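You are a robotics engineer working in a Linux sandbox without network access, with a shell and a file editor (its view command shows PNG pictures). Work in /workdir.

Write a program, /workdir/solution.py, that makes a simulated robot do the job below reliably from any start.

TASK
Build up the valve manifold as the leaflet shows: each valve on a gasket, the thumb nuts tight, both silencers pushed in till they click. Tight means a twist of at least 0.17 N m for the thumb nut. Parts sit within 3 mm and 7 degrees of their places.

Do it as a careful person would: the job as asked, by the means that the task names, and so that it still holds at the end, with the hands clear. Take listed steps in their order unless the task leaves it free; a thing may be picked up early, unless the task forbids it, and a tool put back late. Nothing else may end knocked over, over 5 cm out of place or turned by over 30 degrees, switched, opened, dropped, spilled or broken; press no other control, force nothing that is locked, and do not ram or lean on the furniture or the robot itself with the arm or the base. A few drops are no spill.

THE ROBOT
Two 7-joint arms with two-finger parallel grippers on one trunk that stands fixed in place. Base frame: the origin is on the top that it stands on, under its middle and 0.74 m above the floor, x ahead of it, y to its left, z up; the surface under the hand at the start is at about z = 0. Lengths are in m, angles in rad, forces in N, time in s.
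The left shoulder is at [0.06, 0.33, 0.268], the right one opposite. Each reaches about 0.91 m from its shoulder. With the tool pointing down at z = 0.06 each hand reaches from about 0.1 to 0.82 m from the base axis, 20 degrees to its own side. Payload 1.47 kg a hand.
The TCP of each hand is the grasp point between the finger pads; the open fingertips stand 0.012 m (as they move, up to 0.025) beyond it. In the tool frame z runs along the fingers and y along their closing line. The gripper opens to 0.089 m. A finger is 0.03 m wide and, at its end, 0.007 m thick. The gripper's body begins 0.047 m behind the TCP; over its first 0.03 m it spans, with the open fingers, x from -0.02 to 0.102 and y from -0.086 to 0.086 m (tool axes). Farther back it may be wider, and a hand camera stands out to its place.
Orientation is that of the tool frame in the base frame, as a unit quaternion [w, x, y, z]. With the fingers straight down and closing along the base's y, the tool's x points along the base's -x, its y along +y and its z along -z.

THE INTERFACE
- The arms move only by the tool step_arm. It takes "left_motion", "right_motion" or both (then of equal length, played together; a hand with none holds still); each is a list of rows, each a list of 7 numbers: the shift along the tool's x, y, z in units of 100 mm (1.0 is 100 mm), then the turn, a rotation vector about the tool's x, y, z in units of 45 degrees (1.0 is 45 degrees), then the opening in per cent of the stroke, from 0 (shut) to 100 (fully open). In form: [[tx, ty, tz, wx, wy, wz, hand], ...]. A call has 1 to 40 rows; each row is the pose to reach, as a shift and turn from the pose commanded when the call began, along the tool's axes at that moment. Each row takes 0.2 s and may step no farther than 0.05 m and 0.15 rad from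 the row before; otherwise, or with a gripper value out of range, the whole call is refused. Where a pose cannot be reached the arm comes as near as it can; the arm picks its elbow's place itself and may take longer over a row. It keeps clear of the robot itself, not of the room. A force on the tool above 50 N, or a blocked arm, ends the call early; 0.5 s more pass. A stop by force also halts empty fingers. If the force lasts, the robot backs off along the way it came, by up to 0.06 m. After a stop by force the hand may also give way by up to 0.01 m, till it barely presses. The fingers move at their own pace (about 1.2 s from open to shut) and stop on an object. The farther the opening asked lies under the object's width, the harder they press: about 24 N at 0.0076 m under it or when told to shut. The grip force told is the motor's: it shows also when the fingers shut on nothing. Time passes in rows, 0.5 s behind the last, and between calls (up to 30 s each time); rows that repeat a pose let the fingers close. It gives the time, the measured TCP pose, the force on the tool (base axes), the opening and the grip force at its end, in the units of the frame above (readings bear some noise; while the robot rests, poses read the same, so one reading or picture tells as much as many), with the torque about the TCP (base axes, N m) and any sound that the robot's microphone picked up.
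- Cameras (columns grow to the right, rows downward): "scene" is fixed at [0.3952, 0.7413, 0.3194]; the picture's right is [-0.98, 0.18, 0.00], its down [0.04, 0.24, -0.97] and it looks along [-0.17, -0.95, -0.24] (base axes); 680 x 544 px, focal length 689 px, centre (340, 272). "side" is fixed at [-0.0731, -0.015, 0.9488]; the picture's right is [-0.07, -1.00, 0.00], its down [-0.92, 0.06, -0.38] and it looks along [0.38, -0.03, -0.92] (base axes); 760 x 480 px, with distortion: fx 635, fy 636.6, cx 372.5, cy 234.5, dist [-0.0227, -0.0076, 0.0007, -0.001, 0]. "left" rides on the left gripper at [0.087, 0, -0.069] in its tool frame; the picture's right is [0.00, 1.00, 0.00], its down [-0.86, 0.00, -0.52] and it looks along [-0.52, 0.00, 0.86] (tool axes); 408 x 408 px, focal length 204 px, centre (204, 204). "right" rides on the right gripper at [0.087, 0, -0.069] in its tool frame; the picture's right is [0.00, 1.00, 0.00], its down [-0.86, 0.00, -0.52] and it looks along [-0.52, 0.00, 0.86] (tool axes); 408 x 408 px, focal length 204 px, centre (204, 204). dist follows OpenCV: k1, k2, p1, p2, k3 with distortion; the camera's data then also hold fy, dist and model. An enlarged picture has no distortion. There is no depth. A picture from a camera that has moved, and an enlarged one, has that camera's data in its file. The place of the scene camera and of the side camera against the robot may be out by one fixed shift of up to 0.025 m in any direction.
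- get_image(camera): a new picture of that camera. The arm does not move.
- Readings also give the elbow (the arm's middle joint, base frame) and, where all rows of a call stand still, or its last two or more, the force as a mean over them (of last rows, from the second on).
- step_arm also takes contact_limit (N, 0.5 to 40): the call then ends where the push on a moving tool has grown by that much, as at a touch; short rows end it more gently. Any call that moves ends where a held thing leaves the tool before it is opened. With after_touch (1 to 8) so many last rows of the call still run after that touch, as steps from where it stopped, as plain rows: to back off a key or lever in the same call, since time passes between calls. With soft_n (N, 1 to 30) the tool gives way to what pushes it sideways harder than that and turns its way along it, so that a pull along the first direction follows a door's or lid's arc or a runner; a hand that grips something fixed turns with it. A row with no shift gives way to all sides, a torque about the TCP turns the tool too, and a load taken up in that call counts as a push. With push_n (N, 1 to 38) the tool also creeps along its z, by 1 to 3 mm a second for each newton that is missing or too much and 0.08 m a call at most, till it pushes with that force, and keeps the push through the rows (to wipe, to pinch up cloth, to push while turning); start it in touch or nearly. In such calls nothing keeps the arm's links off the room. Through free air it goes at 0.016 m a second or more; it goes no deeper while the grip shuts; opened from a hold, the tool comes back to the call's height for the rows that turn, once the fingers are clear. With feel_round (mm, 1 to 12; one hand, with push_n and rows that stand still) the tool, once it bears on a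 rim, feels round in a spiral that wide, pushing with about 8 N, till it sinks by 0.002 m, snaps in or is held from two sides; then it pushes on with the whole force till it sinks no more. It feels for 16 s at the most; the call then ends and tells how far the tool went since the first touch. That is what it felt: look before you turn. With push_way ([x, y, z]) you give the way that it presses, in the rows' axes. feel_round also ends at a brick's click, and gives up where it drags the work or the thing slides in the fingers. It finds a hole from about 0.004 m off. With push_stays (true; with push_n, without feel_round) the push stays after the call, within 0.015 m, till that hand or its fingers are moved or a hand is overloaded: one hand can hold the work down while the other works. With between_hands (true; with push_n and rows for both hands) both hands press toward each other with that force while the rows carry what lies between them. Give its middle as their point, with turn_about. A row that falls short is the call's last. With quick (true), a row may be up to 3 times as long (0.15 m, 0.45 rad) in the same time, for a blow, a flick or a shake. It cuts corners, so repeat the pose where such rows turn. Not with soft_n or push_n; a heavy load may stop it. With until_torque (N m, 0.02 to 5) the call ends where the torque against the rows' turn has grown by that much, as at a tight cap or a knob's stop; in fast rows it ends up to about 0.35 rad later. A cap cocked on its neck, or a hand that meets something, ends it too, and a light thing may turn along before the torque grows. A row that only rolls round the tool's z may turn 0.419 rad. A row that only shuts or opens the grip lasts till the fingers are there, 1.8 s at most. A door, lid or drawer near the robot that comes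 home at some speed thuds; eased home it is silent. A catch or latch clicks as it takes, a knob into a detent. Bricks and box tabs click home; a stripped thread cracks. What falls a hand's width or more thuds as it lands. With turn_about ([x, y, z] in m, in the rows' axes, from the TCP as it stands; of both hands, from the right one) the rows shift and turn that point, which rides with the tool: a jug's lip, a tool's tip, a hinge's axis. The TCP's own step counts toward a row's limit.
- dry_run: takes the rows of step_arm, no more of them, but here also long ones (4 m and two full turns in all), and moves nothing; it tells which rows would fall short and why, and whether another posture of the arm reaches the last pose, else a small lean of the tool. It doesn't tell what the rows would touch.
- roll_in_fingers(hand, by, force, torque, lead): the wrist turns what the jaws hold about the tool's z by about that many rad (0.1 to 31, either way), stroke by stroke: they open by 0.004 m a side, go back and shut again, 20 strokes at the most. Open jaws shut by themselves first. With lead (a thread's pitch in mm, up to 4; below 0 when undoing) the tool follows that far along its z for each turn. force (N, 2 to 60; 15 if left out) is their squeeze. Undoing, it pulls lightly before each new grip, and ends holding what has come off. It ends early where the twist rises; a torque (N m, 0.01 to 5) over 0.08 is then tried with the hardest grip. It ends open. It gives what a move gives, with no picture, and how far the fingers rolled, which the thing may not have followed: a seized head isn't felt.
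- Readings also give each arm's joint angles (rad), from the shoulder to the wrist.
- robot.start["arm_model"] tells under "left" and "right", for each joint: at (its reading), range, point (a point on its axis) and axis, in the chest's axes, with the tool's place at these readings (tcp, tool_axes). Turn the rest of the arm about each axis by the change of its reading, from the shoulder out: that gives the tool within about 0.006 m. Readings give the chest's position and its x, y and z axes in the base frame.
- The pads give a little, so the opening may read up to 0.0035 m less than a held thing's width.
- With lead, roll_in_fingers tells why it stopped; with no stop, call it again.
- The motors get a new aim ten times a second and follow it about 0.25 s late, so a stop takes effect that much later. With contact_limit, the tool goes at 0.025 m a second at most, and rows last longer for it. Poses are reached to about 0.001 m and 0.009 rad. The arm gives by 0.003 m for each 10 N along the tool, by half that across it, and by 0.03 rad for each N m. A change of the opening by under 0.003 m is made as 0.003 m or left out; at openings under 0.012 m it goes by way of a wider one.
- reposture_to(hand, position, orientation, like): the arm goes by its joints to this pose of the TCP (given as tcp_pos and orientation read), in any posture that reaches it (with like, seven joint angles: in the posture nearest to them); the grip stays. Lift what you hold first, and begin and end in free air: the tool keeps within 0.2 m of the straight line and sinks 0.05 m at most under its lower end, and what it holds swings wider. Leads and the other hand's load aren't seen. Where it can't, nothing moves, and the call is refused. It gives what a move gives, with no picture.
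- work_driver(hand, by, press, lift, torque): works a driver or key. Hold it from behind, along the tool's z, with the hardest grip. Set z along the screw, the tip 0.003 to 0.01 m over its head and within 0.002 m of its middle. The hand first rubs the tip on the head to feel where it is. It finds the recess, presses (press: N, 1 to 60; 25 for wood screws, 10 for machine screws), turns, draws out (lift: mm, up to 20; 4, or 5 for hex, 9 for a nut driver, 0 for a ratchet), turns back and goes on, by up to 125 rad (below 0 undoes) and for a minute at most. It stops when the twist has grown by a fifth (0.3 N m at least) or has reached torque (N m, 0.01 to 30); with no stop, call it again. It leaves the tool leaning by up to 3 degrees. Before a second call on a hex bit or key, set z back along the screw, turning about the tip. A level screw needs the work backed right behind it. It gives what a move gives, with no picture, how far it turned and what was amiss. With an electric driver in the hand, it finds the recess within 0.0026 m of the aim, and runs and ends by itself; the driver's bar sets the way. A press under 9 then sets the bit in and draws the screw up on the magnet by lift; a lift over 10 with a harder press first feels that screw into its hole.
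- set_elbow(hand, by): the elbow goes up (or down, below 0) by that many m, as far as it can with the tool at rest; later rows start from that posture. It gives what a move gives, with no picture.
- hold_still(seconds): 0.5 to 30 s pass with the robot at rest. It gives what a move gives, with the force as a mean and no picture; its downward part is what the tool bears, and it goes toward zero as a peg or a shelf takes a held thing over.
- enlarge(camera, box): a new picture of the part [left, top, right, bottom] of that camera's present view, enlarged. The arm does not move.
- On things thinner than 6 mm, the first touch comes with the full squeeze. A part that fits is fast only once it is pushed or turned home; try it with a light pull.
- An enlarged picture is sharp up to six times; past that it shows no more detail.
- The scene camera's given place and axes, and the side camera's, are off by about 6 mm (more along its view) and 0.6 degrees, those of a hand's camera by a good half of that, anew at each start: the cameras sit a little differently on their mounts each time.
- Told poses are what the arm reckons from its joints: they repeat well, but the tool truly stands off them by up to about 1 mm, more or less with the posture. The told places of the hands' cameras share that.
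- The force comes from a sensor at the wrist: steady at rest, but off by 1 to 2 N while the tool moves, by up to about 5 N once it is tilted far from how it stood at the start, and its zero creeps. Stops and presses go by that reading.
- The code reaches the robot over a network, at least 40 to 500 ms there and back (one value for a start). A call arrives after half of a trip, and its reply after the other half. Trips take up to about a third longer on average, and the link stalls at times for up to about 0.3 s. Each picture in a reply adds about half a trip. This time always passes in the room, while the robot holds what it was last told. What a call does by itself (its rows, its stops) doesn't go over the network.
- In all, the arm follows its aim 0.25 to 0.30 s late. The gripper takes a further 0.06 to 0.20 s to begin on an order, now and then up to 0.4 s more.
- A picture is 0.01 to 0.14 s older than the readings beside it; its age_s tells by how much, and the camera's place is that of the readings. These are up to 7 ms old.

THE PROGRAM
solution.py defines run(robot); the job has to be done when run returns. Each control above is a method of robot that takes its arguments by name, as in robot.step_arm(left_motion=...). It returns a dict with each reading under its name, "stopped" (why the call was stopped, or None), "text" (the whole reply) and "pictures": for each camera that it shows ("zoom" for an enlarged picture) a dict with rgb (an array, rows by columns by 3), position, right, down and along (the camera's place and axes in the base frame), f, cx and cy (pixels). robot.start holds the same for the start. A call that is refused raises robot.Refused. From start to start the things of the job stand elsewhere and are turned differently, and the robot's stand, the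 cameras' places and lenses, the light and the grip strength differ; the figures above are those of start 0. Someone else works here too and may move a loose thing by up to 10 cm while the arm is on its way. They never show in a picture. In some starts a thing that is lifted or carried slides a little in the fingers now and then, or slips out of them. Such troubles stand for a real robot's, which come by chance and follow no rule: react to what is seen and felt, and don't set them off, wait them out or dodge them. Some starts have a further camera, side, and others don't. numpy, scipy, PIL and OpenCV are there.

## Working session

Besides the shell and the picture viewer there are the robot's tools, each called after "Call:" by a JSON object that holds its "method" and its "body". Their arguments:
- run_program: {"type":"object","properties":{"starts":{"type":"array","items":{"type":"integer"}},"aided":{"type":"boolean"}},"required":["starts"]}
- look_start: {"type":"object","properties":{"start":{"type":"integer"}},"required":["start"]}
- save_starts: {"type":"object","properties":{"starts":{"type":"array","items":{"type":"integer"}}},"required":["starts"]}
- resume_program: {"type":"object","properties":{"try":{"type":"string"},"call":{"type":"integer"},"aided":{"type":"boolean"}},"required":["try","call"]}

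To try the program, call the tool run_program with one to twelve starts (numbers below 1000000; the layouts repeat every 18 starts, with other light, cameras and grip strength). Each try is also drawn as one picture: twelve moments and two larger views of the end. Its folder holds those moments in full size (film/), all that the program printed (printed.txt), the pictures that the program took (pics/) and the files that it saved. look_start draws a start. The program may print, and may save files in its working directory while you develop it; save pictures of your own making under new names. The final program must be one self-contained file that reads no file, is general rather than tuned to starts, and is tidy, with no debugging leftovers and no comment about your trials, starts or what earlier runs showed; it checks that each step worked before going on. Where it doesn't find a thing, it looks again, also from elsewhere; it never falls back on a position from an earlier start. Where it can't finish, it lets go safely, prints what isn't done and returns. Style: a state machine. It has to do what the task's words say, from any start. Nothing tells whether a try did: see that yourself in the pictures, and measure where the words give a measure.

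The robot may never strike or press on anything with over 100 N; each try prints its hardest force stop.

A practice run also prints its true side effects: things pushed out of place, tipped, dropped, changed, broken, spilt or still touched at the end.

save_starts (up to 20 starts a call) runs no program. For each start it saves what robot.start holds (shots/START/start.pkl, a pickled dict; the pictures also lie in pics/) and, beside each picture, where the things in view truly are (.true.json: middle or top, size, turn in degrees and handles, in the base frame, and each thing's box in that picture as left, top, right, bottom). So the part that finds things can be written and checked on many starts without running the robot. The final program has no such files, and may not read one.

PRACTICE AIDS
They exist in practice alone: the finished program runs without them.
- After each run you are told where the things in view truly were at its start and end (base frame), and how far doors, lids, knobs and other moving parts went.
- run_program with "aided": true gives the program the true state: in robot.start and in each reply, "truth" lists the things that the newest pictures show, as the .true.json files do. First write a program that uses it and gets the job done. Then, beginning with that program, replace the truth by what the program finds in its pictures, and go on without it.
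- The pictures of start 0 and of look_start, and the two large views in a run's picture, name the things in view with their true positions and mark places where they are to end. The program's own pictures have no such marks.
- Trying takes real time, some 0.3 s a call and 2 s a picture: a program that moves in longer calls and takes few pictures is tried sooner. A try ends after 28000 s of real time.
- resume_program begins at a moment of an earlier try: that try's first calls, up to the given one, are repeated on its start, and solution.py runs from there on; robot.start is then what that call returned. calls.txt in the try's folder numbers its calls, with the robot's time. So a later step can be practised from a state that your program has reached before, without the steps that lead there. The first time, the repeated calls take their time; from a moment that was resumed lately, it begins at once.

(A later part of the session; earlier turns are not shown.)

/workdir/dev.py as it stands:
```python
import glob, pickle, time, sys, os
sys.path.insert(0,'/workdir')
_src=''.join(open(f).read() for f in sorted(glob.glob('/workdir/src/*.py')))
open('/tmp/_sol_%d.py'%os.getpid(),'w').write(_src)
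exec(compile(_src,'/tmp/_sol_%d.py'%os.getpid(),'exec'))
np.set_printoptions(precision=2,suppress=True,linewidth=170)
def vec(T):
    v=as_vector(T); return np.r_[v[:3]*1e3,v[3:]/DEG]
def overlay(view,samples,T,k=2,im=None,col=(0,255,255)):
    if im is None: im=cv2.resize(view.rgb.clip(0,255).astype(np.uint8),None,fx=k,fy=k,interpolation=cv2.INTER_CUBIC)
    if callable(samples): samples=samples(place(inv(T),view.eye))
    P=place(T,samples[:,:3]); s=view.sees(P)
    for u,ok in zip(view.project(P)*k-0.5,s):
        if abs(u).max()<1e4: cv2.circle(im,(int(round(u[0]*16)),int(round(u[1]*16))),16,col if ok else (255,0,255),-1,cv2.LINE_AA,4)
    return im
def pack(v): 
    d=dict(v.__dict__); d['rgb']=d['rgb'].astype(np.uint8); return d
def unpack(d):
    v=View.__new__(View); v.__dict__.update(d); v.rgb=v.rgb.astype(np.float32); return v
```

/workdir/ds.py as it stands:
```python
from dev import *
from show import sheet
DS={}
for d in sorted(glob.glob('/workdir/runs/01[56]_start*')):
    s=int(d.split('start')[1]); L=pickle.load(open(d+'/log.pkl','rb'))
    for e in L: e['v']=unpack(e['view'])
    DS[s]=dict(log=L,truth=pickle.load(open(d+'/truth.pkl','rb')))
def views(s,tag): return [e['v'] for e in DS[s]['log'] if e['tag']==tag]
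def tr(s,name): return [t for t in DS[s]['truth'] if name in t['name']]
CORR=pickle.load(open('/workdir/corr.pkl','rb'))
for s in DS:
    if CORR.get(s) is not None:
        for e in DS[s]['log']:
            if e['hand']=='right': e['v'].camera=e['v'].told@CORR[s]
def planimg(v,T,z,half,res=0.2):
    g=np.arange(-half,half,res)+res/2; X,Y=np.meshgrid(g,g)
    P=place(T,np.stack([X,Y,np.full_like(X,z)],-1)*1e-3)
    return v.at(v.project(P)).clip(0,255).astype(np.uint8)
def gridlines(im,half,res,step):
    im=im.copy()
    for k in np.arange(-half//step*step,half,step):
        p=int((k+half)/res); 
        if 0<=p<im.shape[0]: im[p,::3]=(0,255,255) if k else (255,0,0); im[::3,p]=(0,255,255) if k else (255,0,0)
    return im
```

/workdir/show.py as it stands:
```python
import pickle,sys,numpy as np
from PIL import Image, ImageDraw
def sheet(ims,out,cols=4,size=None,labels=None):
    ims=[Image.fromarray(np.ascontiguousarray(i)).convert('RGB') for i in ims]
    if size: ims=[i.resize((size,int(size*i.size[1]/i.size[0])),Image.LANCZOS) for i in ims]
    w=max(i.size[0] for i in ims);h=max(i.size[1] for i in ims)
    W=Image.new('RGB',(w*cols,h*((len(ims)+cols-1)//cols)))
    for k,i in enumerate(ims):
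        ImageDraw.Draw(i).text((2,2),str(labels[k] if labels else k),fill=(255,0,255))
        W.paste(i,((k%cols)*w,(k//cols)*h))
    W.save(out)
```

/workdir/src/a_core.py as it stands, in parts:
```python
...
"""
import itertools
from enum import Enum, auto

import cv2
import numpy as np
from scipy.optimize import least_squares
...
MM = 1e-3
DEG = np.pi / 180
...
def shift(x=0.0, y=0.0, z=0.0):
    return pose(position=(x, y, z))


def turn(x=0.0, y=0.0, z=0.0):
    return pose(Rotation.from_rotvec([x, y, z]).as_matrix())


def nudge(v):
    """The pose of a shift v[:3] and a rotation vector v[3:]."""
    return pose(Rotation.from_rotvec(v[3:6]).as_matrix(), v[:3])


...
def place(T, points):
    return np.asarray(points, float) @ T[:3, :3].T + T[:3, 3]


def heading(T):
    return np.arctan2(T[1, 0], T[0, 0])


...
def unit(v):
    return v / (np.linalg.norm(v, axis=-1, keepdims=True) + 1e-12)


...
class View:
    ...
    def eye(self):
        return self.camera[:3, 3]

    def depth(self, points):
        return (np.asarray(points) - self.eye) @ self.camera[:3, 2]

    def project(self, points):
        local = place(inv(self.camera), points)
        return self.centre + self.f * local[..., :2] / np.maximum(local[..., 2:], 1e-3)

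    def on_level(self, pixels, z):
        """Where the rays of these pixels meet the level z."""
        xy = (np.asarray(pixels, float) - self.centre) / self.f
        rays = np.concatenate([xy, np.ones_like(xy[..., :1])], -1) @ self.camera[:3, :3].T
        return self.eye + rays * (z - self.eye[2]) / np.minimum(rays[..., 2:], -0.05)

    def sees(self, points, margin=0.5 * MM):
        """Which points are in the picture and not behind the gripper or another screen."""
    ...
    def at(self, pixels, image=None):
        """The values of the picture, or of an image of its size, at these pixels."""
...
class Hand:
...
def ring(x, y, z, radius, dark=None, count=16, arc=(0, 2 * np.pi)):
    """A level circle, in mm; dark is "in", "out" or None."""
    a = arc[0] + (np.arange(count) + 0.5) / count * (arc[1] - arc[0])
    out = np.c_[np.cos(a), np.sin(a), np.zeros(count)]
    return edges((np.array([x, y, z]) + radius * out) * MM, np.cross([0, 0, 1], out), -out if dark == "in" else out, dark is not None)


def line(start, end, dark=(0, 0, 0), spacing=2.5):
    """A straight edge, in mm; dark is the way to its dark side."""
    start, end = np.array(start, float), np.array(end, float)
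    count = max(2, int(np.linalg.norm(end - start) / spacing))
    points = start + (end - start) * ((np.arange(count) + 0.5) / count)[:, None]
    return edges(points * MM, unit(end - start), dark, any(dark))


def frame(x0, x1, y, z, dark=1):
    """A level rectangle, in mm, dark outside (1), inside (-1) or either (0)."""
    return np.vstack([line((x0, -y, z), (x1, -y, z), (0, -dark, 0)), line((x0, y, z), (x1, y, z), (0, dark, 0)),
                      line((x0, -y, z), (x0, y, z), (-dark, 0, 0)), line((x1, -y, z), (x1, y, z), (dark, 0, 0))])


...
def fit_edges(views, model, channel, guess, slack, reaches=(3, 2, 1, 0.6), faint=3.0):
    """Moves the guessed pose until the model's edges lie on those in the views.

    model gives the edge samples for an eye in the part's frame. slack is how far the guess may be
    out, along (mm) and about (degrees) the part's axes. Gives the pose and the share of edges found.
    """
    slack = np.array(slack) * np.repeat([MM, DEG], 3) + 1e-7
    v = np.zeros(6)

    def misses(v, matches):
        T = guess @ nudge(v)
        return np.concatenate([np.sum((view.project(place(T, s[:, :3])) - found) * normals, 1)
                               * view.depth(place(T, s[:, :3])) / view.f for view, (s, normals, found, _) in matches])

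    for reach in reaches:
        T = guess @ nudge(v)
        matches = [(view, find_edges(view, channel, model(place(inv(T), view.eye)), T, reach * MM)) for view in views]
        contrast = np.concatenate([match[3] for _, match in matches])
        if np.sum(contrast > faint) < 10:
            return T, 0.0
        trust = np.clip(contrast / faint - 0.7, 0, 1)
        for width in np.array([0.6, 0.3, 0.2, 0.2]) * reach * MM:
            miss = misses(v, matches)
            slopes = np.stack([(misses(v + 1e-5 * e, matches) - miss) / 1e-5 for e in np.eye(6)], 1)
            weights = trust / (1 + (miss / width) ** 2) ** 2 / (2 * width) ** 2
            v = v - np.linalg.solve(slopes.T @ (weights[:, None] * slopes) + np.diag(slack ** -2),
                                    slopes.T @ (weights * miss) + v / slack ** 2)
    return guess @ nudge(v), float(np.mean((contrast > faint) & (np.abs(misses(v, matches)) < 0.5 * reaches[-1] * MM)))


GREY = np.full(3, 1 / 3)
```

View /workdir/v/tray.png

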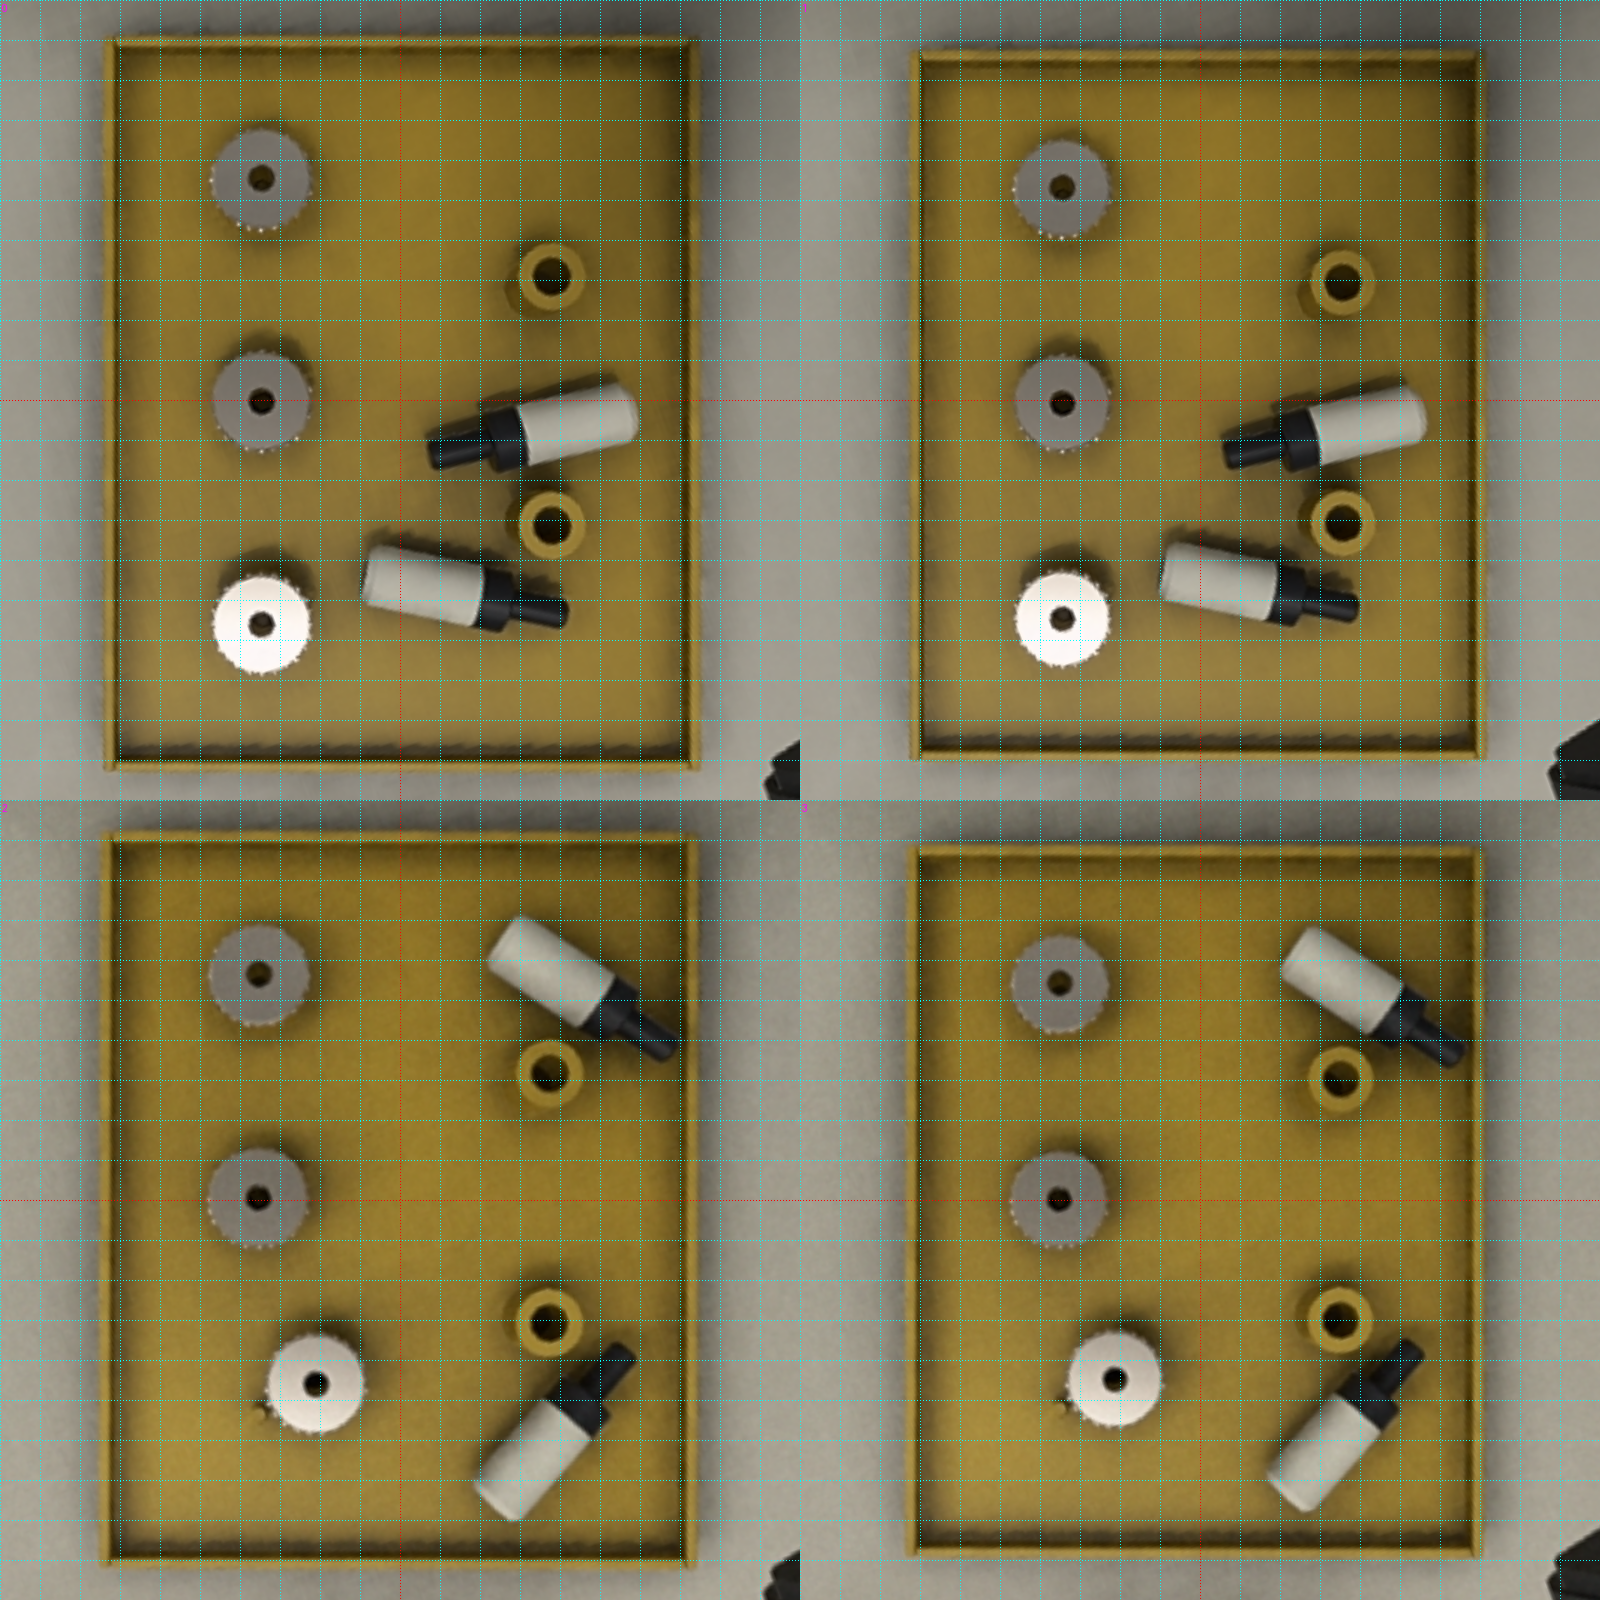

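```bash
cd /workdir && cat > src/c_parts.py <<'EOF'


# ------------------------------------------------------------------ the parts
# Their frames: origin in the middle of the underside (of gasket and valve: under the stud hole),
# z up as built in, x away from the pin hole. Their shapes are given in mm.

GASKET_THICK, VALVE_HEIGHT, STEM_LENGTH = 3 * MM, 28 * MM, 14.5 * MM
HUES = {"red": 10, "yellow": 46, "green": 130, "blue": 220}
CHROMA = {"red": np.array([1, -0.7, -0.3]), "blue": np.array([-0.8, -0.2, 1]),
          "green": np.array([-0.7, 1, -0.3]), "yellow": np.array([0.6, 0.4, -1])}
SILENCER_PROFILE = ((1, 14.5, 3.9), (14.5, 22.5, 7.6), (22.5, 49, 7.5))


def block(low, high, eye):
    """The edges of a coloured block that the eye sees; beyond its outline there is less colour."""
    limits, found = np.array([low, high], float), []
    for a, b, c in ((0, 1, 2), (1, 2, 0), (2, 0, 1)):
        for i, j in itertools.product((0, 1), repeat=2):
            ways = [np.eye(3)[axis] * (2 * end - 1) for axis, end in ((a, i), (b, j))]
            start, end = limits.copy()
            start[[a, b]] = end[[a, b]] = limits[i, a], limits[j, b]
            facing = [unit(eye / MM - (start + end) / 2) @ way for way in ways]
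            if max(facing) > 0.15 and min(facing) < 0.02:
                found.append(line(start, end, ways[np.argmin(facing)]))
            elif min(facing) > 0.15:
                found.append(line(start, end))
    return np.vstack(found)


def gasket_edges(eye):
    holes = [(0, 0, 3.45), (-22, 0, 2.95)] + [(x, y, 2.25) for x, y in STATION_PORTS]
    return np.vstack([block((-32, -13, 0), (32, 13, 3), eye)] + [ring(x, y, 3, r, "in", 12) for x, y, r in holes])


def valve_edges(eye):
    body = block((-32, -13, 0), (32, 13, 28), eye)
    hidden = (body[:, 0] > 31.9 * MM) & (body[:, 2] < 27.9 * MM) & (eye[0] > 32 * MM)
    return np.vstack([body[~hidden], ring(0, 0, 28, 3.65, "in", 20), ring(-22, 0, 28, 3.15, "in", 20), frame(14.1, 30.4, 10.2, 28, -1)])


def nut_edges(eye):
    return np.vstack([ring(0, 0, 16, 3.4, None, 24), ring(0, 0, 16, 11.2, None, 40)])


def silencer_edges(eye):
    """The outline of the turned body as the eye sees it, and the line between its black and white."""
    x, y, height = eye / MM
    toward, distance = np.arctan2(y, x), max(np.hypot(x, y), 9)
    near, far = (toward - 1.3, toward + 1.3), (toward + np.pi - 1.3, toward + np.pi + 1.3)
    found = [ring(0, 0, 22.5, 7.5, None, 14, near), ring(0, 0, 51, 6, None, 12, far if height > 51 else near)]
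    if height < 14.5 + 0.5 * distance:
        found.append(ring(0, 0, 0, 3, None, 8, near if height > 0 else far))
    for low, high, radius in SILENCER_PROFILE:
        low, high = (low, high) if low > 1 else (low, high - np.clip(7 * (height - high) / distance, 0, 11))
        for angle in toward + np.array([-1, 1]) * np.arccos(radius / distance):
            rim = radius * np.cos(angle), radius * np.sin(angle)
            found.append(line((*rim, low), (*rim, high), spacing=1.5))
    return np.vstack(found)


def grid(xs, ys, zs):
    return np.array(list(itertools.product(xs, ys, zs)), float) * MM


def circle(radius, z, count=12):
    return ring(0, 0, z, radius, count=count)[:, :3]


def slab(x0, x1, y0, y1, z, spacing=4):
    """Points all over a level rectangle."""
    return grid(np.linspace(x0, x1, int((x1 - x0) / spacing) + 2), np.linspace(y0, y1, int((y1 - y0) / spacing) + 2), [z])


@dataclass(eq=False)
class Kind:
    """A kind of part in one way of resting."""
    name: str
    edges: Callable
    channel: np.ndarray    # the mix of colours in which its edges show best
    patches: list          # (look, points); the first lies round its middle and tells nothing of its heading
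    bulk: np.ndarray       # points on it that a gripper has to keep off
    width: float           # across the grip
    level: float = 5 * MM  # the height of its origin in a tray
    rest: np.ndarray = field(default_factory=lambda: np.eye(4))
    headings: int = 1      # how many the search has to try
    is_round: bool = False

    @property
    def middle(self):
        return self.patches[0][1].mean(0)


def valve(colour):
    return Kind(f"{colour} valve", valve_edges, CHROMA[colour],
                [(colour, circle(8, 28, 6)), ("black", grid((37, 42, 50), (-9, 9), [27])),
                 (colour, grid((-28, -18, -8, 2, 10), (-9.5, 9.5), [28])), ("not " + colour, grid((18, 26), (-6, 0, 6), [28]))],
                slab(-32, 54, -13, 13, 28), 26 * MM, headings=36)


GASKET = Kind("gasket", gasket_edges, CHROMA["red"],
              [("red", circle(7, 3, 6)), ("red", grid((-28, -16, 16, 28), (-10, 10), [3])), ("not red", circle(0.7, 3, 3)),
               ("not red", np.vstack([grid((-26, 0, 26), (-18, 18), [3]), grid((-38, 38), (-7, 7), [3])]))],
              slab(-32, 32, -13, 13, 3), 26 * MM, level=12 * MM, headings=36)
VALVES = {colour: valve(colour) for colour in ("blue", "yellow", "green")}
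NUT = Kind("thumb nut", nut_edges, GREY,
           [("hole", circle(1.5, 16, 4)), ("plain", circle(7.5, 16)), ("edge", circle(11.5, 16, 20)), ("not hole", circle(7.5, 16))],
           np.vstack([circle(12, 16, 30), circle(6, 16)]), 24 * MM, is_round=True)
SILENCER_BULK = np.vstack([circle(4, z, 8) for z in range(0, 15, 3)] + [circle(8, z) for z in range(15, 52, 3)])
STANDING_SILENCER = Kind("silencer", silencer_edges, GREY,
                         [("plain", circle(4, 51, 6)), ("not hole", circle(1.5, 51, 4)), ("edge", circle(7.5, 50, 16)),
                          ("plain", grid([0], [0], (32, 38, 44))), ("not edge", circle(1.5, 51, 4))],
                         SILENCER_BULK, 16 * MM, level=7.5 * MM, is_round=True)
LYING_SILENCER = Kind("silencer", silencer_edges, GREY,
                      [("plain", grid([0], (-2, 2), (33, 37))), ("black", grid([0], [0], (4, 8, 12))), ("black", grid([0], (-4, 0, 4), [18.5])),
                       ("plain", grid([0], (-4, 4), (27, 36, 45))), ("edge", grid([0], (-7.5, 7.5), (27, 33, 39, 45))),
                       ("not black", grid([0], (-9, 9), (3, 8)))],
                      SILENCER_BULK, 16 * MM, level=13 * MM, rest=turn(y=np.pi / 2), headings=36, is_round=True)
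KINDS = [GASKET, *VALVES.values(), NUT, LYING_SILENCER, STANDING_SILENCER]


# ------------------------------------------------------------------ finding parts

def ramp(value, zero, one):
    return np.clip((value - zero) / (one - zero), 0, 1).astype(np.float32)


def looks_of(view, level):
    """Images that tell, from 0 to 1, how much each pixel has of a look."""
    scale = MM * view.f / view.depth(view.on_level(np.array(view.rgb.shape[1::-1]) / 2, level))
    rgb = cv2.GaussianBlur(view.rgb, (0, 0), 0.4 * scale)
    hue, saturation, value = cv2.split(cv2.cvtColor(rgb / 255, cv2.COLOR_RGB2HSV))
    coloured = ramp(saturation, 0.3, 0.42) * ramp(value, 0.12, 0.2)
    looks = {name: coloured * ramp(np.abs((hue - middle + 180) % 360 - 180), 22 + 18 * (middle > 90), 14 + 18 * (middle > 90))
             for name, middle in HUES.items()}
    looks["plain"] = ramp(saturation, 0.4, 0.27) * ramp(value, 0.22, 0.32)
    looks["black"] = ramp(value, 0.36, 0.26) * (1 - coloured)
    grey = rgb.mean(2)
    looks["hole"] = ramp(grey / (cv2.medianBlur(grey.astype(np.uint8), 2 * int(8 * scale) + 1) + 1.0), 0.85, 0.65)
    slopes = np.gradient(np.log(rgb + 15), axis=(0, 1))
    steep = np.hypot(*slopes).max(2) * scale
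    looks["edge"] = cv2.dilate(ramp(steep, 0.03, 0.08), np.ones((2 * int(scale + 0.5) + 1,) * 2, np.uint8))
    return looks


def likeness(view, looks, kind, rotation, origins, least=0.0, patches=slice(None)):
    """How much the picture looks like the part at each origin: the worst and the mean of its patches."""
    worst, total = np.ones(len(origins)), np.zeros(len(origins))
    for look, points in kind.patches[patches]:
        alive = np.flatnonzero(worst >= least)
        for chunk in np.array_split(alive, len(alive) // 30000 + 1) if len(alive) else []:
            share = view.at(view.project(origins[chunk, None] + points @ rotation.T), looks[look.split()[-1]]).mean(1)
            share = 1 - share if look.startswith("not") else share
            worst[chunk], total[chunk] = np.minimum(worst[chunk], share), total[chunk] + share
    return np.where(worst >= least, (worst + total / len(kind.patches[patches])) / 2, 0)


def spot(view, looks, kind, middles):
    """Where parts of this kind seem to rest, best first, given the places to try for their middles."""
    middles = middles[view.sees(middles)]
    middles = middles[likeness(view, looks, kind, kind.rest[:3, :3], middles - place(kind.rest, kind.middle), 0.5, slice(1)) > 0]
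    poses = [turn(z=2 * np.pi * k / kind.headings) @ kind.rest for k in range(kind.headings)]
    scores = np.array([likeness(view, looks, kind, T[:3, :3], middles - place(T, kind.middle), 0.5) for T in poses])
    found = []
    while scores.any():
        k, i = np.unravel_index(np.argmax(scores), scores.shape)
        best = np.flatnonzero((scores[k] > scores[k, i] - 0.03) & (np.linalg.norm(middles - middles[i], axis=1) < 5 * MM))
        found.append((shift(*(middles[best].mean(0) - place(poses[k], kind.middle))) @ poses[k], scores[k, i]))
        scores[:, np.linalg.norm((middles - middles[i])[:, :2], axis=1) < 0.9 * kind.width] = 0
    return found


def measure(views, kind, guess, rise):
    """Fits a resting part, whose height may be out by rise (mm). Gives its pose and the share of edges found."""
    slack = np.abs(kind.rest[:3, :3].T) @ np.array([[4, 1.0], [4, 1.0], [rise, 10]])
    if kind.is_round:
        slack[2, 1] = 0
    guesses = [guess, guess @ turn(z=np.pi)] if kind is GASKET else [guess]
    return max((fit_edges(views, kind.edges, kind.channel, T, slack.T.ravel()) for T in guesses), key=lambda fit: fit[1])


def survey(view, centre, radius, floor):
    """All parts that lie about the centre, as (kind, pose); floor gives the height of what they lie on."""
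    looks, parts = looks_of(view, centre[2]), []
    xy = centre[:2] + slab(-radius / MM, radius / MM, -radius / MM, radius / MM, 0, 1.5)[:, :2]
    for kind in KINDS:
        heights = floor(xy) + kind.level + place(kind.rest, kind.middle)[2]
        for guess, _ in spot(view, looks, kind, np.c_[xy, heights])[:6]:
            T, share = measure([view], kind, guess, 0.3)
            pixel = view.project(place(T, kind.middle))
            taken = any(np.linalg.norm(view.project(place(U, other.bulk)) - pixel, axis=1).min() < 4 * MM * view.f / view.depth(T[:3, 3])
                        for other, U in parts if kind is STANDING_SILENCER)
            if share > 0.45 and not taken:
                parts.append((kind, T))
    return parts
EOF
python3 - <<'EOF'
s=open('/workdir/src/a_core.py').read()
s=s.replace("import itertools\nfrom enum import Enum, auto\n","import itertools\nfrom dataclasses import dataclass, field\nfrom enum import Enum, auto\nfrom typing import Callable\n")
open('/workdir/src/a_core.py','w').write(s)
EOF
cat > t_survey.py <<'EOF'
from ds import *
ims=[];lab=[]
for s in DS:
  for tag in('yellow','grey'):
    v=views(s,tag)[0]; c=v.on_level([204,204],0.01); t=time.time()
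    looks=looks_of(v,0.01)
    parts=survey(v,c,0.14,lambda xy:np.zeros(len(xy))); t=time.time()-t
    out=[]
    im=None
    for k,T in parts:
        mid=place(T,k.bulk.mean(0) if 'valve' in k.name else (0,0,0.0255) if k.name=='silencer' else (0,0,0))
        TT=tr(s,k.name.split()[-1] if 'valve' not in k.name else 'solenoid'); d=min(np.linalg.norm(np.array(x['centre'][:2])-mid[:2]) for x in TT)
        out.append(f"{k.name[:3]}{'S' if k is STANDING_SILENCER else ''}:{d*1e3:.1f}/{measure([v],k,T,.3)[1]:.2f}"+(f"@{heading(T)/DEG:.0f}" if not k.is_round else ''))
        im=overlay(v,k.edges,T,1,im)
    print(s,tag,round(t,1),len(parts),' '.join(out))
    if im is not None: ims.append(im); lab.append(s)
EOF
python3 t_survey.py
```

```text
19 yellow 1.2 3 sil:1.8/0.80 silS:0.6/0.74 silS:50.2/0.47
19 grey 1.7 5 gas:1.3/0.51@0 gas:1.4/0.53@0 gas:2.0/0.52@0 blu:4.6/0.49@0 yel:3.7/0.48@0
20 yellow 1.3 3 sil:7.7/0.74 sil:5.8/0.70 silS:72.4/0.54
20 grey 1.5 3 blu:2.4/0.56@-0 yel:4.2/0.55@-0 silS:477.1/0.47
21 yellow 1.3 4 thu:2.2/0.48 thu:3.3/0.52 sil:2.0/0.93 sil:1.4/0.88
21 grey 1.6 3 blu:5.0/0.77@5 yel:4.8/0.64@4 gre:5.4/0.63@4
22 yellow 1.2 2 silS:1.4/0.78 silS:1.3/0.66
22 grey 1.5 4 gas:2.3/0.56@0 gas:2.5/0.64@0 gas:3.0/0.54@1 blu:5.9/0.51@0
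23 yellow 1.2 4 sil:0.7/0.80 sil:1.2/0.90 silS:57.8/0.46 silS:42.1/0.50
23 grey 1.6 4 gas:2.7/0.36@-1 blu:2.1/0.73@-1 yel:1.5/0.70@-1 gre:1.8/0.71@-1
24 yellow 1.2 3 sil:0.5/0.76 sil:1.6/0.83 silS:51.5/0.55
24 grey 1.5 3 blu:4.3/0.73@-4 yel:4.9/0.75@-4 gre:5.0/0.64@-3
25 yellow 1.3 3 thu:0.3/0.45 sil:1.1/0.93 sil:1.4/0.88
25 grey 1.5 5 gas:3.5/0.54@1 gas:3.5/0.57@0 gas:3.0/0.56@0 blu:5.9/0.50@-0 gre:5.2/0.52@0
26 yellow 1.2 2 sil:0.2/0.77 silS:0.7/0.69
26 grey 1.5 3 blu:5.6/0.69@2 yel:2.8/0.68@1 gre:4.4/0.57@2
27 yellow 1.2 2 sil:1.4/0.76 silS:1.5/0.78
27 grey 1.6 3 blu:3.5/0.62@0 yel:3.0/0.67@0 gre:2.9/0.54@-0
28 yellow 1.3 3 sil:0.9/0.88 sil:0.6/0.84 silS:91.0/0.50
28 grey 1.6 6 gas:3.0/0.54@-0 gas:3.0/0.54@0 gas:3.3/0.53@0 blu:3.1/0.73@0 yel:3.0/0.89@-0 gre:3.1/0.80@0
29 yellow 1.2 4 thu:0.5/0.52 sil:1.1/0.73 sil:0.3/0.79 silS:59.8/0.51
29 grey 1.6 6 gas:4.2/0.48@0 gas:3.4/0.47@1 gas:3.3/0.49@0 blu:2.4/0.87@0 yel:2.3/0.86@0 gre:1.8/0.93@178
```

```bash
cd /workdir && cat > t_spot.py <<'EOF'
from ds import *
for s in DS:
  for tag in('yellow','grey'):
    v=views(s,tag)[0]; c=v.on_level([204,204],0.01); looks=looks_of(v,0.01); out=[]
    xy = c[:2] + slab(-140,140,-140,140, 0, 1.5)[:, :2]
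    for k in KINDS:
        for T,sc in spot(v,looks,k,np.c_[xy,np.full(len(xy),k.level+place(k.rest,k.middle)[2])])[:6]:
            mid=place(T,k.bulk.mean(0) if 'valve' in k.name else (0,0,0.0255) if k.name=='silencer' else (0,0,0))
            TT=tr(s,k.name.split()[-1] if 'valve' not in k.name else 'solenoid'); d=min(np.linalg.norm(np.array(x['centre'][:2])-mid[:2]) for x in TT)
            out.append(f"{'' if d<0.011 else '!'}{k.name[:3]}{'S' if k is STANDING_SILENCER else ''}:{sc:.2f}")
    print(s,tag,' '.join(out))
ims=[]
for s in(20,24):
    v=views(s,'yellow')[0]; looks=looks_of(v,0.01)
    ims+=[(looks[k]*255).astype(np.uint8) for k in('plain','black','hole','edge')]
sheet(ims,'v/looks.png',4,340)
EOF
python3 t_spot.py
```

```text
19 yellow !yel:0.93 !yel:0.88 !yel:0.87 !yel:0.77 !yel:0.77 !yel:0.76 thu:1.00 thu:1.00 thu:1.00 !thu:0.77 !thu:0.77 !thu:0.72 sil:1.00 !sil:0.79 !sil:0.78 !sil:0.78 !sil:0.73 !sil:0.72 silS:1.00 !silS:0.96 silS:0.92 !silS:0.88 !silS:0.88 !silS:0.87
19 grey gas:1.00 gas:1.00 gas:1.00 !gas:0.61 !gas:0.61 !gas:0.61 blu:1.00 !blu:0.71 !blu:0.57 yel:1.00 !yel:0.68 !yel:0.63 gre:1.00 !gre:0.68 !thu:0.83 !thu:0.76 !thu:0.75 !thu:0.73 !thu:0.73 !thu:0.72 !sil:0.85 !sil:0.83 !sil:0.82 !sil:0.81 !sil:0.81 !sil:0.80 !silS:0.91 !silS:0.88 !silS:0.86 !silS:0.86 !silS:0.85 !silS:0.85
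20 yellow !yel:0.89 !yel:0.84 !yel:0.82 !yel:0.74 !yel:0.73 !yel:0.72 thu:1.00 thu:1.00 thu:1.00 !thu:0.74 !thu:0.71 !thu:0.68 sil:1.00 sil:1.00 !sil:0.79 !sil:0.77 !sil:0.76 !sil:0.72 !silS:0.92 !silS:0.92 !silS:0.92 !silS:0.88 !silS:0.87 !silS:0.85
20 grey gas:1.00 gas:1.00 gas:1.00 !gas:0.66 !gas:0.62 !gas:0.61 blu:1.00 !blu:0.79 !blu:0.65 yel:1.00 !yel:0.80 !yel:0.63 !yel:0.56 gre:1.00 !gre:0.74 !thu:0.79 !thu:0.74 !thu:0.72 !thu:0.70 !thu:0.61 !thu:0.61 !sil:0.79 !sil:0.76 !sil:0.75 !sil:0.74 !sil:0.73 !sil:0.73 !silS:0.91 !silS:0.88 !silS:0.88 !silS:0.86 !silS:0.84 !silS:0.78
21 yellow !yel:1.00 !yel:0.93 !yel:0.85 !yel:0.83 !yel:0.80 !yel:0.78 thu:1.00 thu:1.00 thu:1.00 !thu:0.84 !thu:0.76 !thu:0.76 sil:1.00 sil:1.00 !sil:0.78 !sil:0.78 !sil:0.76 !sil:0.76 !silS:0.95 silS:0.93 !silS:0.93 silS:0.92 !silS:0.89 !silS:0.89
21 grey gas:1.00 gas:1.00 gas:1.00 !gas:0.62 !gas:0.62 !gas:0.62 blu:1.00 !blu:0.64 !blu:0.62 yel:1.00 !yel:0.69 gre:1.00 !gre:0.66 !thu:0.66 !thu:0.65 !thu:0.64 !thu:0.62 !thu:0.62 !thu:0.61 !sil:0.83 !sil:0.81 !sil:0.81 !sil:0.80 !sil:0.80 !sil:0.79 !silS:0.87 !silS:0.84 !silS:0.82 !silS:0.82 !silS:0.82 !silS:0.81
22 yellow !yel:1.00 !yel:1.00 !yel:1.00 !yel:0.93 !yel:0.88 !yel:0.78 thu:1.00 thu:1.00 thu:1.00 !thu:0.76 !thu:0.76 !thu:0.72 !sil:0.82 !sil:0.79 !sil:0.77 !sil:0.76 !sil:0.74 !sil:0.74 silS:1.00 silS:1.00 !silS:0.96 !silS:0.89 !silS:0.88 !silS:0.88
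22 grey gas:1.00 gas:1.00 gas:1.00 !gas:0.61 !gas:0.61 !gas:0.60 blu:1.00 !blu:0.68 !blu:0.58 yel:1.00 !yel:0.68 gre:1.00 !gre:0.66 !thu:0.83 !thu:0.77 !thu:0.72 !thu:0.69 !thu:0.69 !thu:0.68 !sil:0.82 !sil:0.80 !sil:0.79 !sil:0.79 !sil:0.78 !sil:0.78 !silS:0.87 !silS:0.86 !silS:0.84 !silS:0.82 !silS:0.81 !silS:0.80
23 yellow !yel:0.88 !yel:0.82 !yel:0.82 !yel:0.77 !yel:0.73 !yel:0.71 thu:1.00 thu:1.00 thu:1.00 !thu:0.77 !thu:0.75 !thu:0.65 sil:1.00 sil:1.00 !sil:0.78 !sil:0.77 !sil:0.69 !sil:0.67 silS:0.93 !silS:0.92 !silS:0.89 !silS:0.86 !silS:0.85 !silS:0.83
23 grey gas:1.00 gas:1.00 gas:1.00 !gas:0.61 !gas:0.61 !gas:0.61 blu:1.00 !blu:0.75 !blu:0.64 yel:1.00 !yel:0.75 !yel:0.62 !yel:0.58 gre:0.99 !gre:0.70 !thu:0.74 !thu:0.66 !thu:0.63 !thu:0.61 !thu:0.61 !thu:0.60 !sil:0.79 !sil:0.78 !sil:0.78 !sil:0.77 !sil:0.77 !sil:0.76 !silS:0.89 !silS:0.86 !silS:0.82 !silS:0.80 !silS:0.79 !silS:0.78
24 yellow !yel:1.00 !yel:0.94 !yel:0.94 !yel:0.86 !yel:0.79 !yel:0.75 thu:1.00 thu:1.00 thu:1.00 !thu:0.76 !thu:0.75 !thu:0.73 sil:1.00 sil:1.00 !sil:0.82 !sil:0.79 !sil:0.76 !sil:0.70 silS:0.93 !silS:0.93 !silS:0.89 !silS:0.88 !silS:0.87 !silS:0.86
24 grey gas:1.00 gas:1.00 gas:1.00 !gas:0.64 !gas:0.63 !gas:0.62 blu:1.00 !blu:0.79 !blu:0.58 yel:1.00 !yel:0.78 gre:1.00 !gre:0.74 !thu:0.68 !thu:0.66 !thu:0.66 !thu:0.65 !thu:0.65 !thu:0.65 !sil:0.79 !sil:0.77 !sil:0.76 !sil:0.76 !sil:0.75 !sil:0.75 !silS:0.89 !silS:0.87 !silS:0.87 !silS:0.83 !silS:0.79 !silS:0.78
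25 yellow !yel:0.91 !yel:0.88 !yel:0.88 !yel:0.87 !yel:0.86 !yel:0.85 thu:1.00 thu:1.00 thu:1.00 !thu:0.78 !thu:0.73 !thu:0.72 sil:1.00 sil:0.99 !sil:0.83 !sil:0.80 !sil:0.79 !sil:0.78 silS:0.94 !silS:0.90 silS:0.90 !silS:0.88 !silS:0.87 !silS:0.86
25 grey gas:1.00 gas:1.00 gas:1.00 !gas:0.61 !gas:0.61 !gas:0.61 blu:1.00 !blu:0.69 yel:1.00 !yel:0.70 gre:1.00 !gre:0.69 !thu:0.75 !thu:0.74 !thu:0.71 !thu:0.70 !thu:0.65 !thu:0.63 !sil:0.82 !sil:0.76 !sil:0.76 !sil:0.75 !sil:0.75 !sil:0.75 !silS:0.89 !silS:0.88 !silS:0.85 !silS:0.81 !silS:0.81 !silS:0.80
26 yellow !yel:0.83 !yel:0.81 !yel:0.75 !yel:0.71 !yel:0.69 !yel:0.63 thu:1.00 thu:1.00 thu:1.00 !thu:0.79 !thu:0.78 !thu:0.72 sil:1.00 !sil:0.76 !sil:0.72 !sil:0.68 !sil:0.68 !sil:0.67 silS:1.00 !silS:0.94 !silS:0.92 !silS:0.92 !silS:0.90 !silS:0.90
26 grey gas:1.00 gas:1.00 gas:1.00 !gas:0.65 !gas:0.63 !gas:0.63 blu:1.00 !blu:0.66 !blu:0.63 yel:1.00 !yel:0.62 gre:1.00 !thu:0.81 !thu:0.78 !thu:0.77 !thu:0.76 !thu:0.74 !thu:0.72 !sil:0.88 !sil:0.85 !sil:0.84 !sil:0.83 !sil:0.83 !sil:0.81 !silS:0.91 !silS:0.88 !silS:0.86 !silS:0.85 !silS:0.84 !silS:0.84
27 yellow !yel:0.91 !yel:0.88 !yel:0.84 !yel:0.81 !yel:0.76 !yel:0.68 thu:1.00 thu:1.00 thu:1.00 !thu:0.79 !thu:0.75 !thu:0.69 sil:1.00 !sil:0.76 !sil:0.74 !sil:0.72 !sil:0.71 !sil:0.67 silS:1.00 !silS:0.93 !silS:0.90 !silS:0.90 !silS:0.89 !silS:0.88
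27 grey gas:1.00 gas:1.00 gas:1.00 !gas:0.66 !gas:0.64 !gas:0.61 blu:1.00 !blu:0.64 !blu:0.64 yel:1.00 !yel:0.69 gre:1.00 !gre:0.59 !thu:0.73 !thu:0.72 !thu:0.71 !thu:0.71 !thu:0.70 !thu:0.69 !sil:0.85 !sil:0.83 !sil:0.83 !sil:0.82 !sil:0.81 !sil:0.80 !silS:0.91 !silS:0.85 !silS:0.85 !silS:0.84 !silS:0.83 !silS:0.83
28 yellow !yel:0.87 !yel:0.85 !yel:0.84 !yel:0.79 !yel:0.78 !yel:0.72 thu:1.00 thu:1.00 thu:1.00 !thu:0.76 !thu:0.75 !thu:0.69 sil:1.00 sil:1.00 !sil:0.80 !sil:0.79 !sil:0.78 !sil:0.78 !silS:0.94 !silS:0.93 !silS:0.93 !silS:0.90 !silS:0.89 !silS:0.89
28 grey gas:1.00 gas:1.00 gas:1.00 !gas:0.62 !gas:0.62 !gas:0.61 blu:1.00 !blu:0.79 !blu:0.69 yel:1.00 !yel:0.75 !yel:0.60 gre:1.00 !gre:0.71 !thu:0.76 !thu:0.76 !thu:0.72 !thu:0.68 !thu:0.66 !thu:0.61 !sil:0.83 !sil:0.80 !sil:0.79 !sil:0.78 !sil:0.77 !sil:0.76 !silS:0.88 !silS:0.86 !silS:0.84 !silS:0.82 !silS:0.82 !silS:0.82
29 yellow !yel:0.93 !yel:0.91 !yel:0.88 !yel:0.81 !yel:0.80 !yel:0.79 thu:1.00 thu:1.00 thu:1.00 !thu:0.74 !thu:0.74 !thu:0.74 sil:1.00 sil:1.00 !sil:0.79 !sil:0.78 !sil:0.77 !sil:0.76 silS:0.93 !silS:0.93 !silS:0.92 !silS:0.90 !silS:0.87 !silS:0.87
29 grey gas:1.00 gas:1.00 gas:1.00 !gas:0.66 !gas:0.66 !gas:0.61 blu:1.00 !blu:0.79 !blu:0.70 yel:1.00 !yel:0.73 gre:1.00 !gre:0.69 !thu:0.87 !thu:0.81 !thu:0.79 !thu:0.73 !thu:0.73 !thu:0.71 !sil:0.86 !sil:0.81 !sil:0.81 !sil:0.81 !sil:0.79 !sil:0.79 !silS:0.90 !silS:0.87 !silS:0.87 !silS:0.85 !silS:0.84 !silS:0.83
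```

View /workdir/v/looks.png

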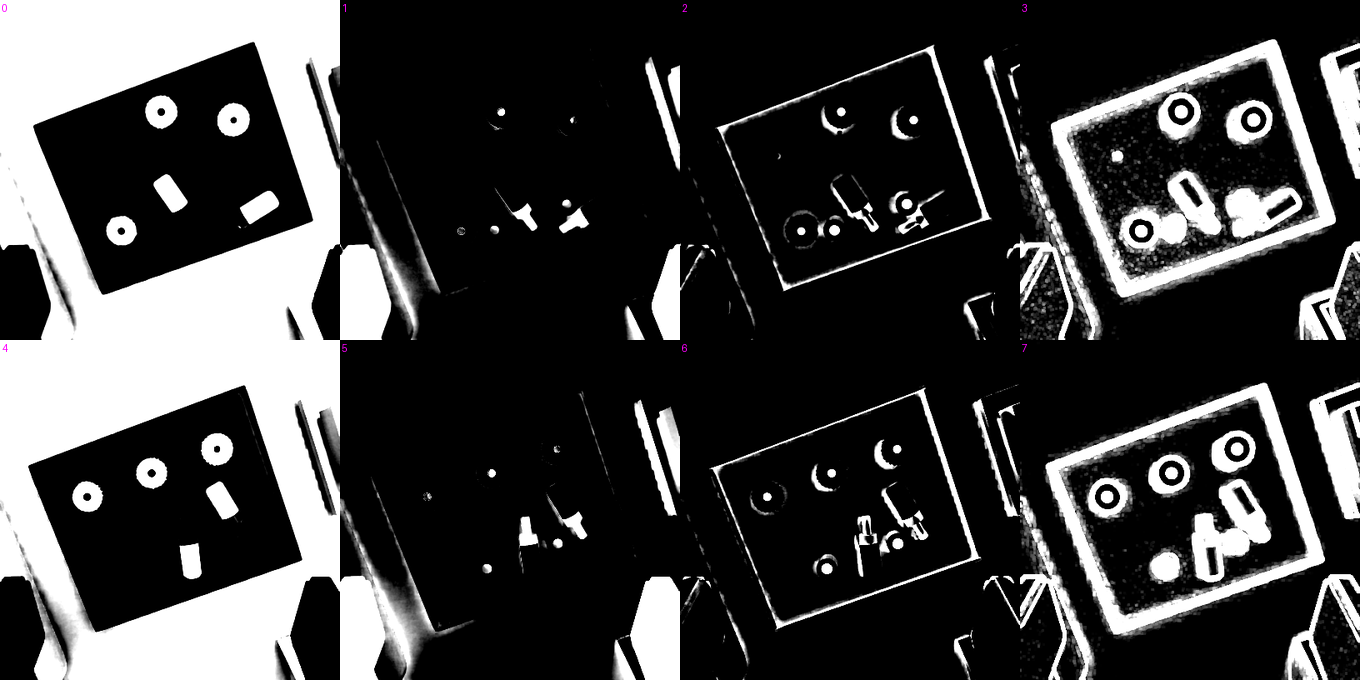

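```bash
cd /workdir && python3 - <<'EOF'
s=open('src/a_core.py').read()
s=s.replace('''    return guess @ nudge(v), float(np.mean((contrast > faint) & (np.abs(misses(v, matches)) < 0.5 * reaches[-1] * MM)))
''','''    pixel = np.concatenate([view.depth(place(T, match[0][:, :3])) / view.f for view, match in matches])
    return guess @ nudge(v), float(np.mean((contrast > faint) & (np.abs(misses(v, matches)) < 0.3 * MM + 0.5 * pixel)))
''')
open('src/a_core.py','w').write(s)
s=open('src/c_parts.py').read()
s=s.replace('''[(colour, circle(8, 28, 6)), ("black"''','''[("hole", circle(1.5, 28, 4)), (colour, circle(8, 28, 6)), ("black"''')
s=s.replace('''("not " + colour, grid((18, 26), (-6, 0, 6), [28]))],''','''("not " + colour, grid((18, 26), (-6, 0, 6), [28])),
                 ("edge", grid((-28, -14, 0), (-13, 13), [28]))],''')
s=s.replace('''    level: float = 5 * MM  # the height of its origin in a tray
''','''    level: float = 5 * MM  # the height of its origin in a tray
    rise: float = 2        # by how many mm that may differ
''').replace("level=12 * MM, headings=36","level=14 * MM, rise=8, headings=36")
s=s.replace('''def spot(view, looks, kind, middles):''','''def spot(view, looks, kind, middles, least):''').replace("while scores.any():","while scores.size and scores.max() > least:")
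old=s[s.index("def survey("):]
s=s.replace(old,'''def survey(view, centre, radius, floor):
    """All parts that rest about the centre, as (kind, pose); floor gives the height of what is under them."""
    looks, parts = looks_of(view, centre[2]), []
    xy = centre[:2] + slab(-radius / MM, radius / MM, -radius / MM, radius / MM, 0, 1.5)[:, :2]
    for kind in KINDS:
        heights = floor(xy) + kind.level + place(kind.rest, kind.middle)[2]
        for guess, _ in spot(view, looks, kind, np.c_[xy, heights], 0.88)[:6]:
            T, share = measure([view], kind, guess, kind.rise)
            pixel, scale = view.project(place(T, kind.middle)), view.f / view.depth(T[:3, 3])
            taken = any(np.linalg.norm(view.project(place(U, other.bulk)) - pixel, axis=1).min() < 4 * MM * scale for other, U in parts)
            if share > 0.65 and not taken:
                parts.append((kind, T))
    return parts


def confirm(far, near, kind, guess):
    """Seeks the part in a near view along the ray of a far one and fits it to both. Gives its pose or None."""
    middle = place(guess, kind.middle)
    ray = far.on_level(far.project(middle), middle[2] + np.arange(-18, 36, 1.5)[:, None] * MM)
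    places = (ray[:, None] + grid((-1.5, 0, 1.5), (-1.5, 0, 1.5), [0])).reshape(-1, 3)
    for T, _ in spot(near, looks_of(near, middle[2]), kind, places, 0.8)[:1]:
        T, share = measure([far, near], kind, T, 4)
        if share > 0.6:
            return T
    return None
''')
open('src/c_parts.py','w').write(s)
EOF
cat > t_survey.py <<'EOF'
from ds import *
ims=[];lab=[]
def centre(k,T): return place(T,(0.011,0,0.014) if 'valve' in k.name else (0,0,0.0255) if k.name=='silencer' else (0,0,0.008) if k is NUT else (0,0,0.0015))
for s in DS:
  for tag in('yellow','grey'):
    v=views(s,tag)[0]; c=v.on_level([204,204],0.01); t=time.time()
    parts=survey(v,c,0.14,lambda xy:np.zeros(len(xy))); t=time.time()-t
    out=[]
    for k,T in parts:
        mid=centre(k,T)
        TT=tr(s,k.name.split()[-1] if 'valve' not in k.name else 'solenoid'); x=min(TT,key=lambda x:np.linalg.norm(np.array(x['centre'][:2])-mid[:2]))
        d=np.linalg.norm(np.array(x['centre'][:2])-mid[:2])
        o=f"{'!' if d>.011 else ''}{k.name[:3]}{'S' if k is STANDING_SILENCER else ''}:{measure([v],k,T,k.rise)[1]:.2f}"
        for e in DS[s]['log']:
            if e['tag']=='close' and e['part']['centre']==x['centre'] and d<.011:
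                U=confirm(v,e['v'],k,T)
                if U is None: o+='>None'; ims.append(overlay(e['v'],k.edges,T,1)); lab.append(f'{s} fail')
                else:
                    o+=f">{measure([v,e['v']],k,U,4)[1]:.2f}"+(str(np.round((centre(k,U)-x['centre'])*1e3).astype(int)) if tag=='yellow' and CORR[s] is not None else '')
                    if s in(26,29) and (k.name=='silencer' or k is GASKET or k.name[0]=='g'): ims.append(overlay(e['v'],k.edges,U,1)); lab.append(s)
        out.append(o)
    print(s,tag,round(t,1),len(parts),' '.join(out))
sheet(ims[:12],'v/conf.png',4,None,lab)
EOF
python3 t_survey.py
```

```text
19 yellow 0.8 3 sil:0.99>0.92 silS:0.85>0.87 !silS:0.76
19 grey 1.0 6 gas:0.77 gas:0.86 gas:0.97 blu:0.73 yel:0.89 gre:0.85
20 yellow 0.8 3 sil:0.82>None sil:0.93>0.76 !silS:0.66
20 grey 1.0 5 gas:0.93 gas:0.90 gas:0.86 blu:0.94 yel:0.91
21 yellow 0.8 4 thu:0.69>0.79 thu:0.64>0.74 sil:0.97>0.91 sil:0.98>0.85
21 grey 1.0 6 gas:0.73 gas:0.79 gas:0.78 blu:0.85 yel:0.86 gre:0.84
22 yellow 0.8 3 thu:0.62>0.75 silS:0.95>0.78 silS:0.81>0.74
22 grey 1.1 4 gas:0.99 gas:0.92 gas:1.00 blu:0.68
23 yellow 0.8 3 thu:0.70>0.79[0 0 2] sil:0.89>0.91[ 0 -1  1] sil:0.94>0.95[ 1 -1  1]
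23 grey 1.1 6 gas:0.80 gas:0.83 gas:0.83>0.91 blu:0.81>0.85 yel:0.84>0.80 gre:0.87>0.83
24 yellow 0.8 3 sil:0.87>0.88[0 0 1] sil:0.98>0.95[1 0 1] !silS:0.69
24 grey 1.1 6 gas:0.75 gas:0.90 gas:0.81>0.79 blu:0.92>0.83 yel:0.96>None gre:0.88>0.85
25 yellow 0.8 2 sil:0.99>0.93[1 0 1] sil:1.00>0.95[1 0 1]
25 grey 1.1 6 gas:0.77 gas:0.93 gas:0.97>0.78 blu:0.76>0.71 yel:0.93>0.68 gre:0.80>None
26 yellow 0.8 2 sil:0.99>0.93[0 0 1] silS:0.91>0.92[0 0 0]
26 grey 1.1 6 gas:0.89 gas:0.93 gas:0.87 blu:0.99 yel:0.94 gre:0.98
27 yellow 0.8 2 sil:0.86>0.88[0 1 1] silS:0.86>0.89[1 1 0]
27 grey 1.1 6 gas:0.74 gas:0.82 gas:0.90>0.86 blu:0.86>0.80 yel:0.88>0.90 gre:0.89>0.84
28 yellow 0.8 3 sil:0.99>0.99[0 1 1] sil:0.96>0.97[1 0 0] !silS:0.62
28 grey 1.0 6 gas:0.95 gas:1.00 gas:1.00>0.70 blu:1.00>0.81 yel:1.00>0.82 gre:1.00>0.81
29 yellow 0.8 4 thu:0.67>0.78[1 0 0] thu:0.81>0.91[0 0 1] sil:0.88>0.84[1 0 1] sil:0.85>0.92[0 0 0]
29 grey 1.1 6 gas:0.97 gas:1.00 gas:0.99>0.99 blu:1.00>0.73 yel:0.97>0.77 gre:0.99>0.97
```

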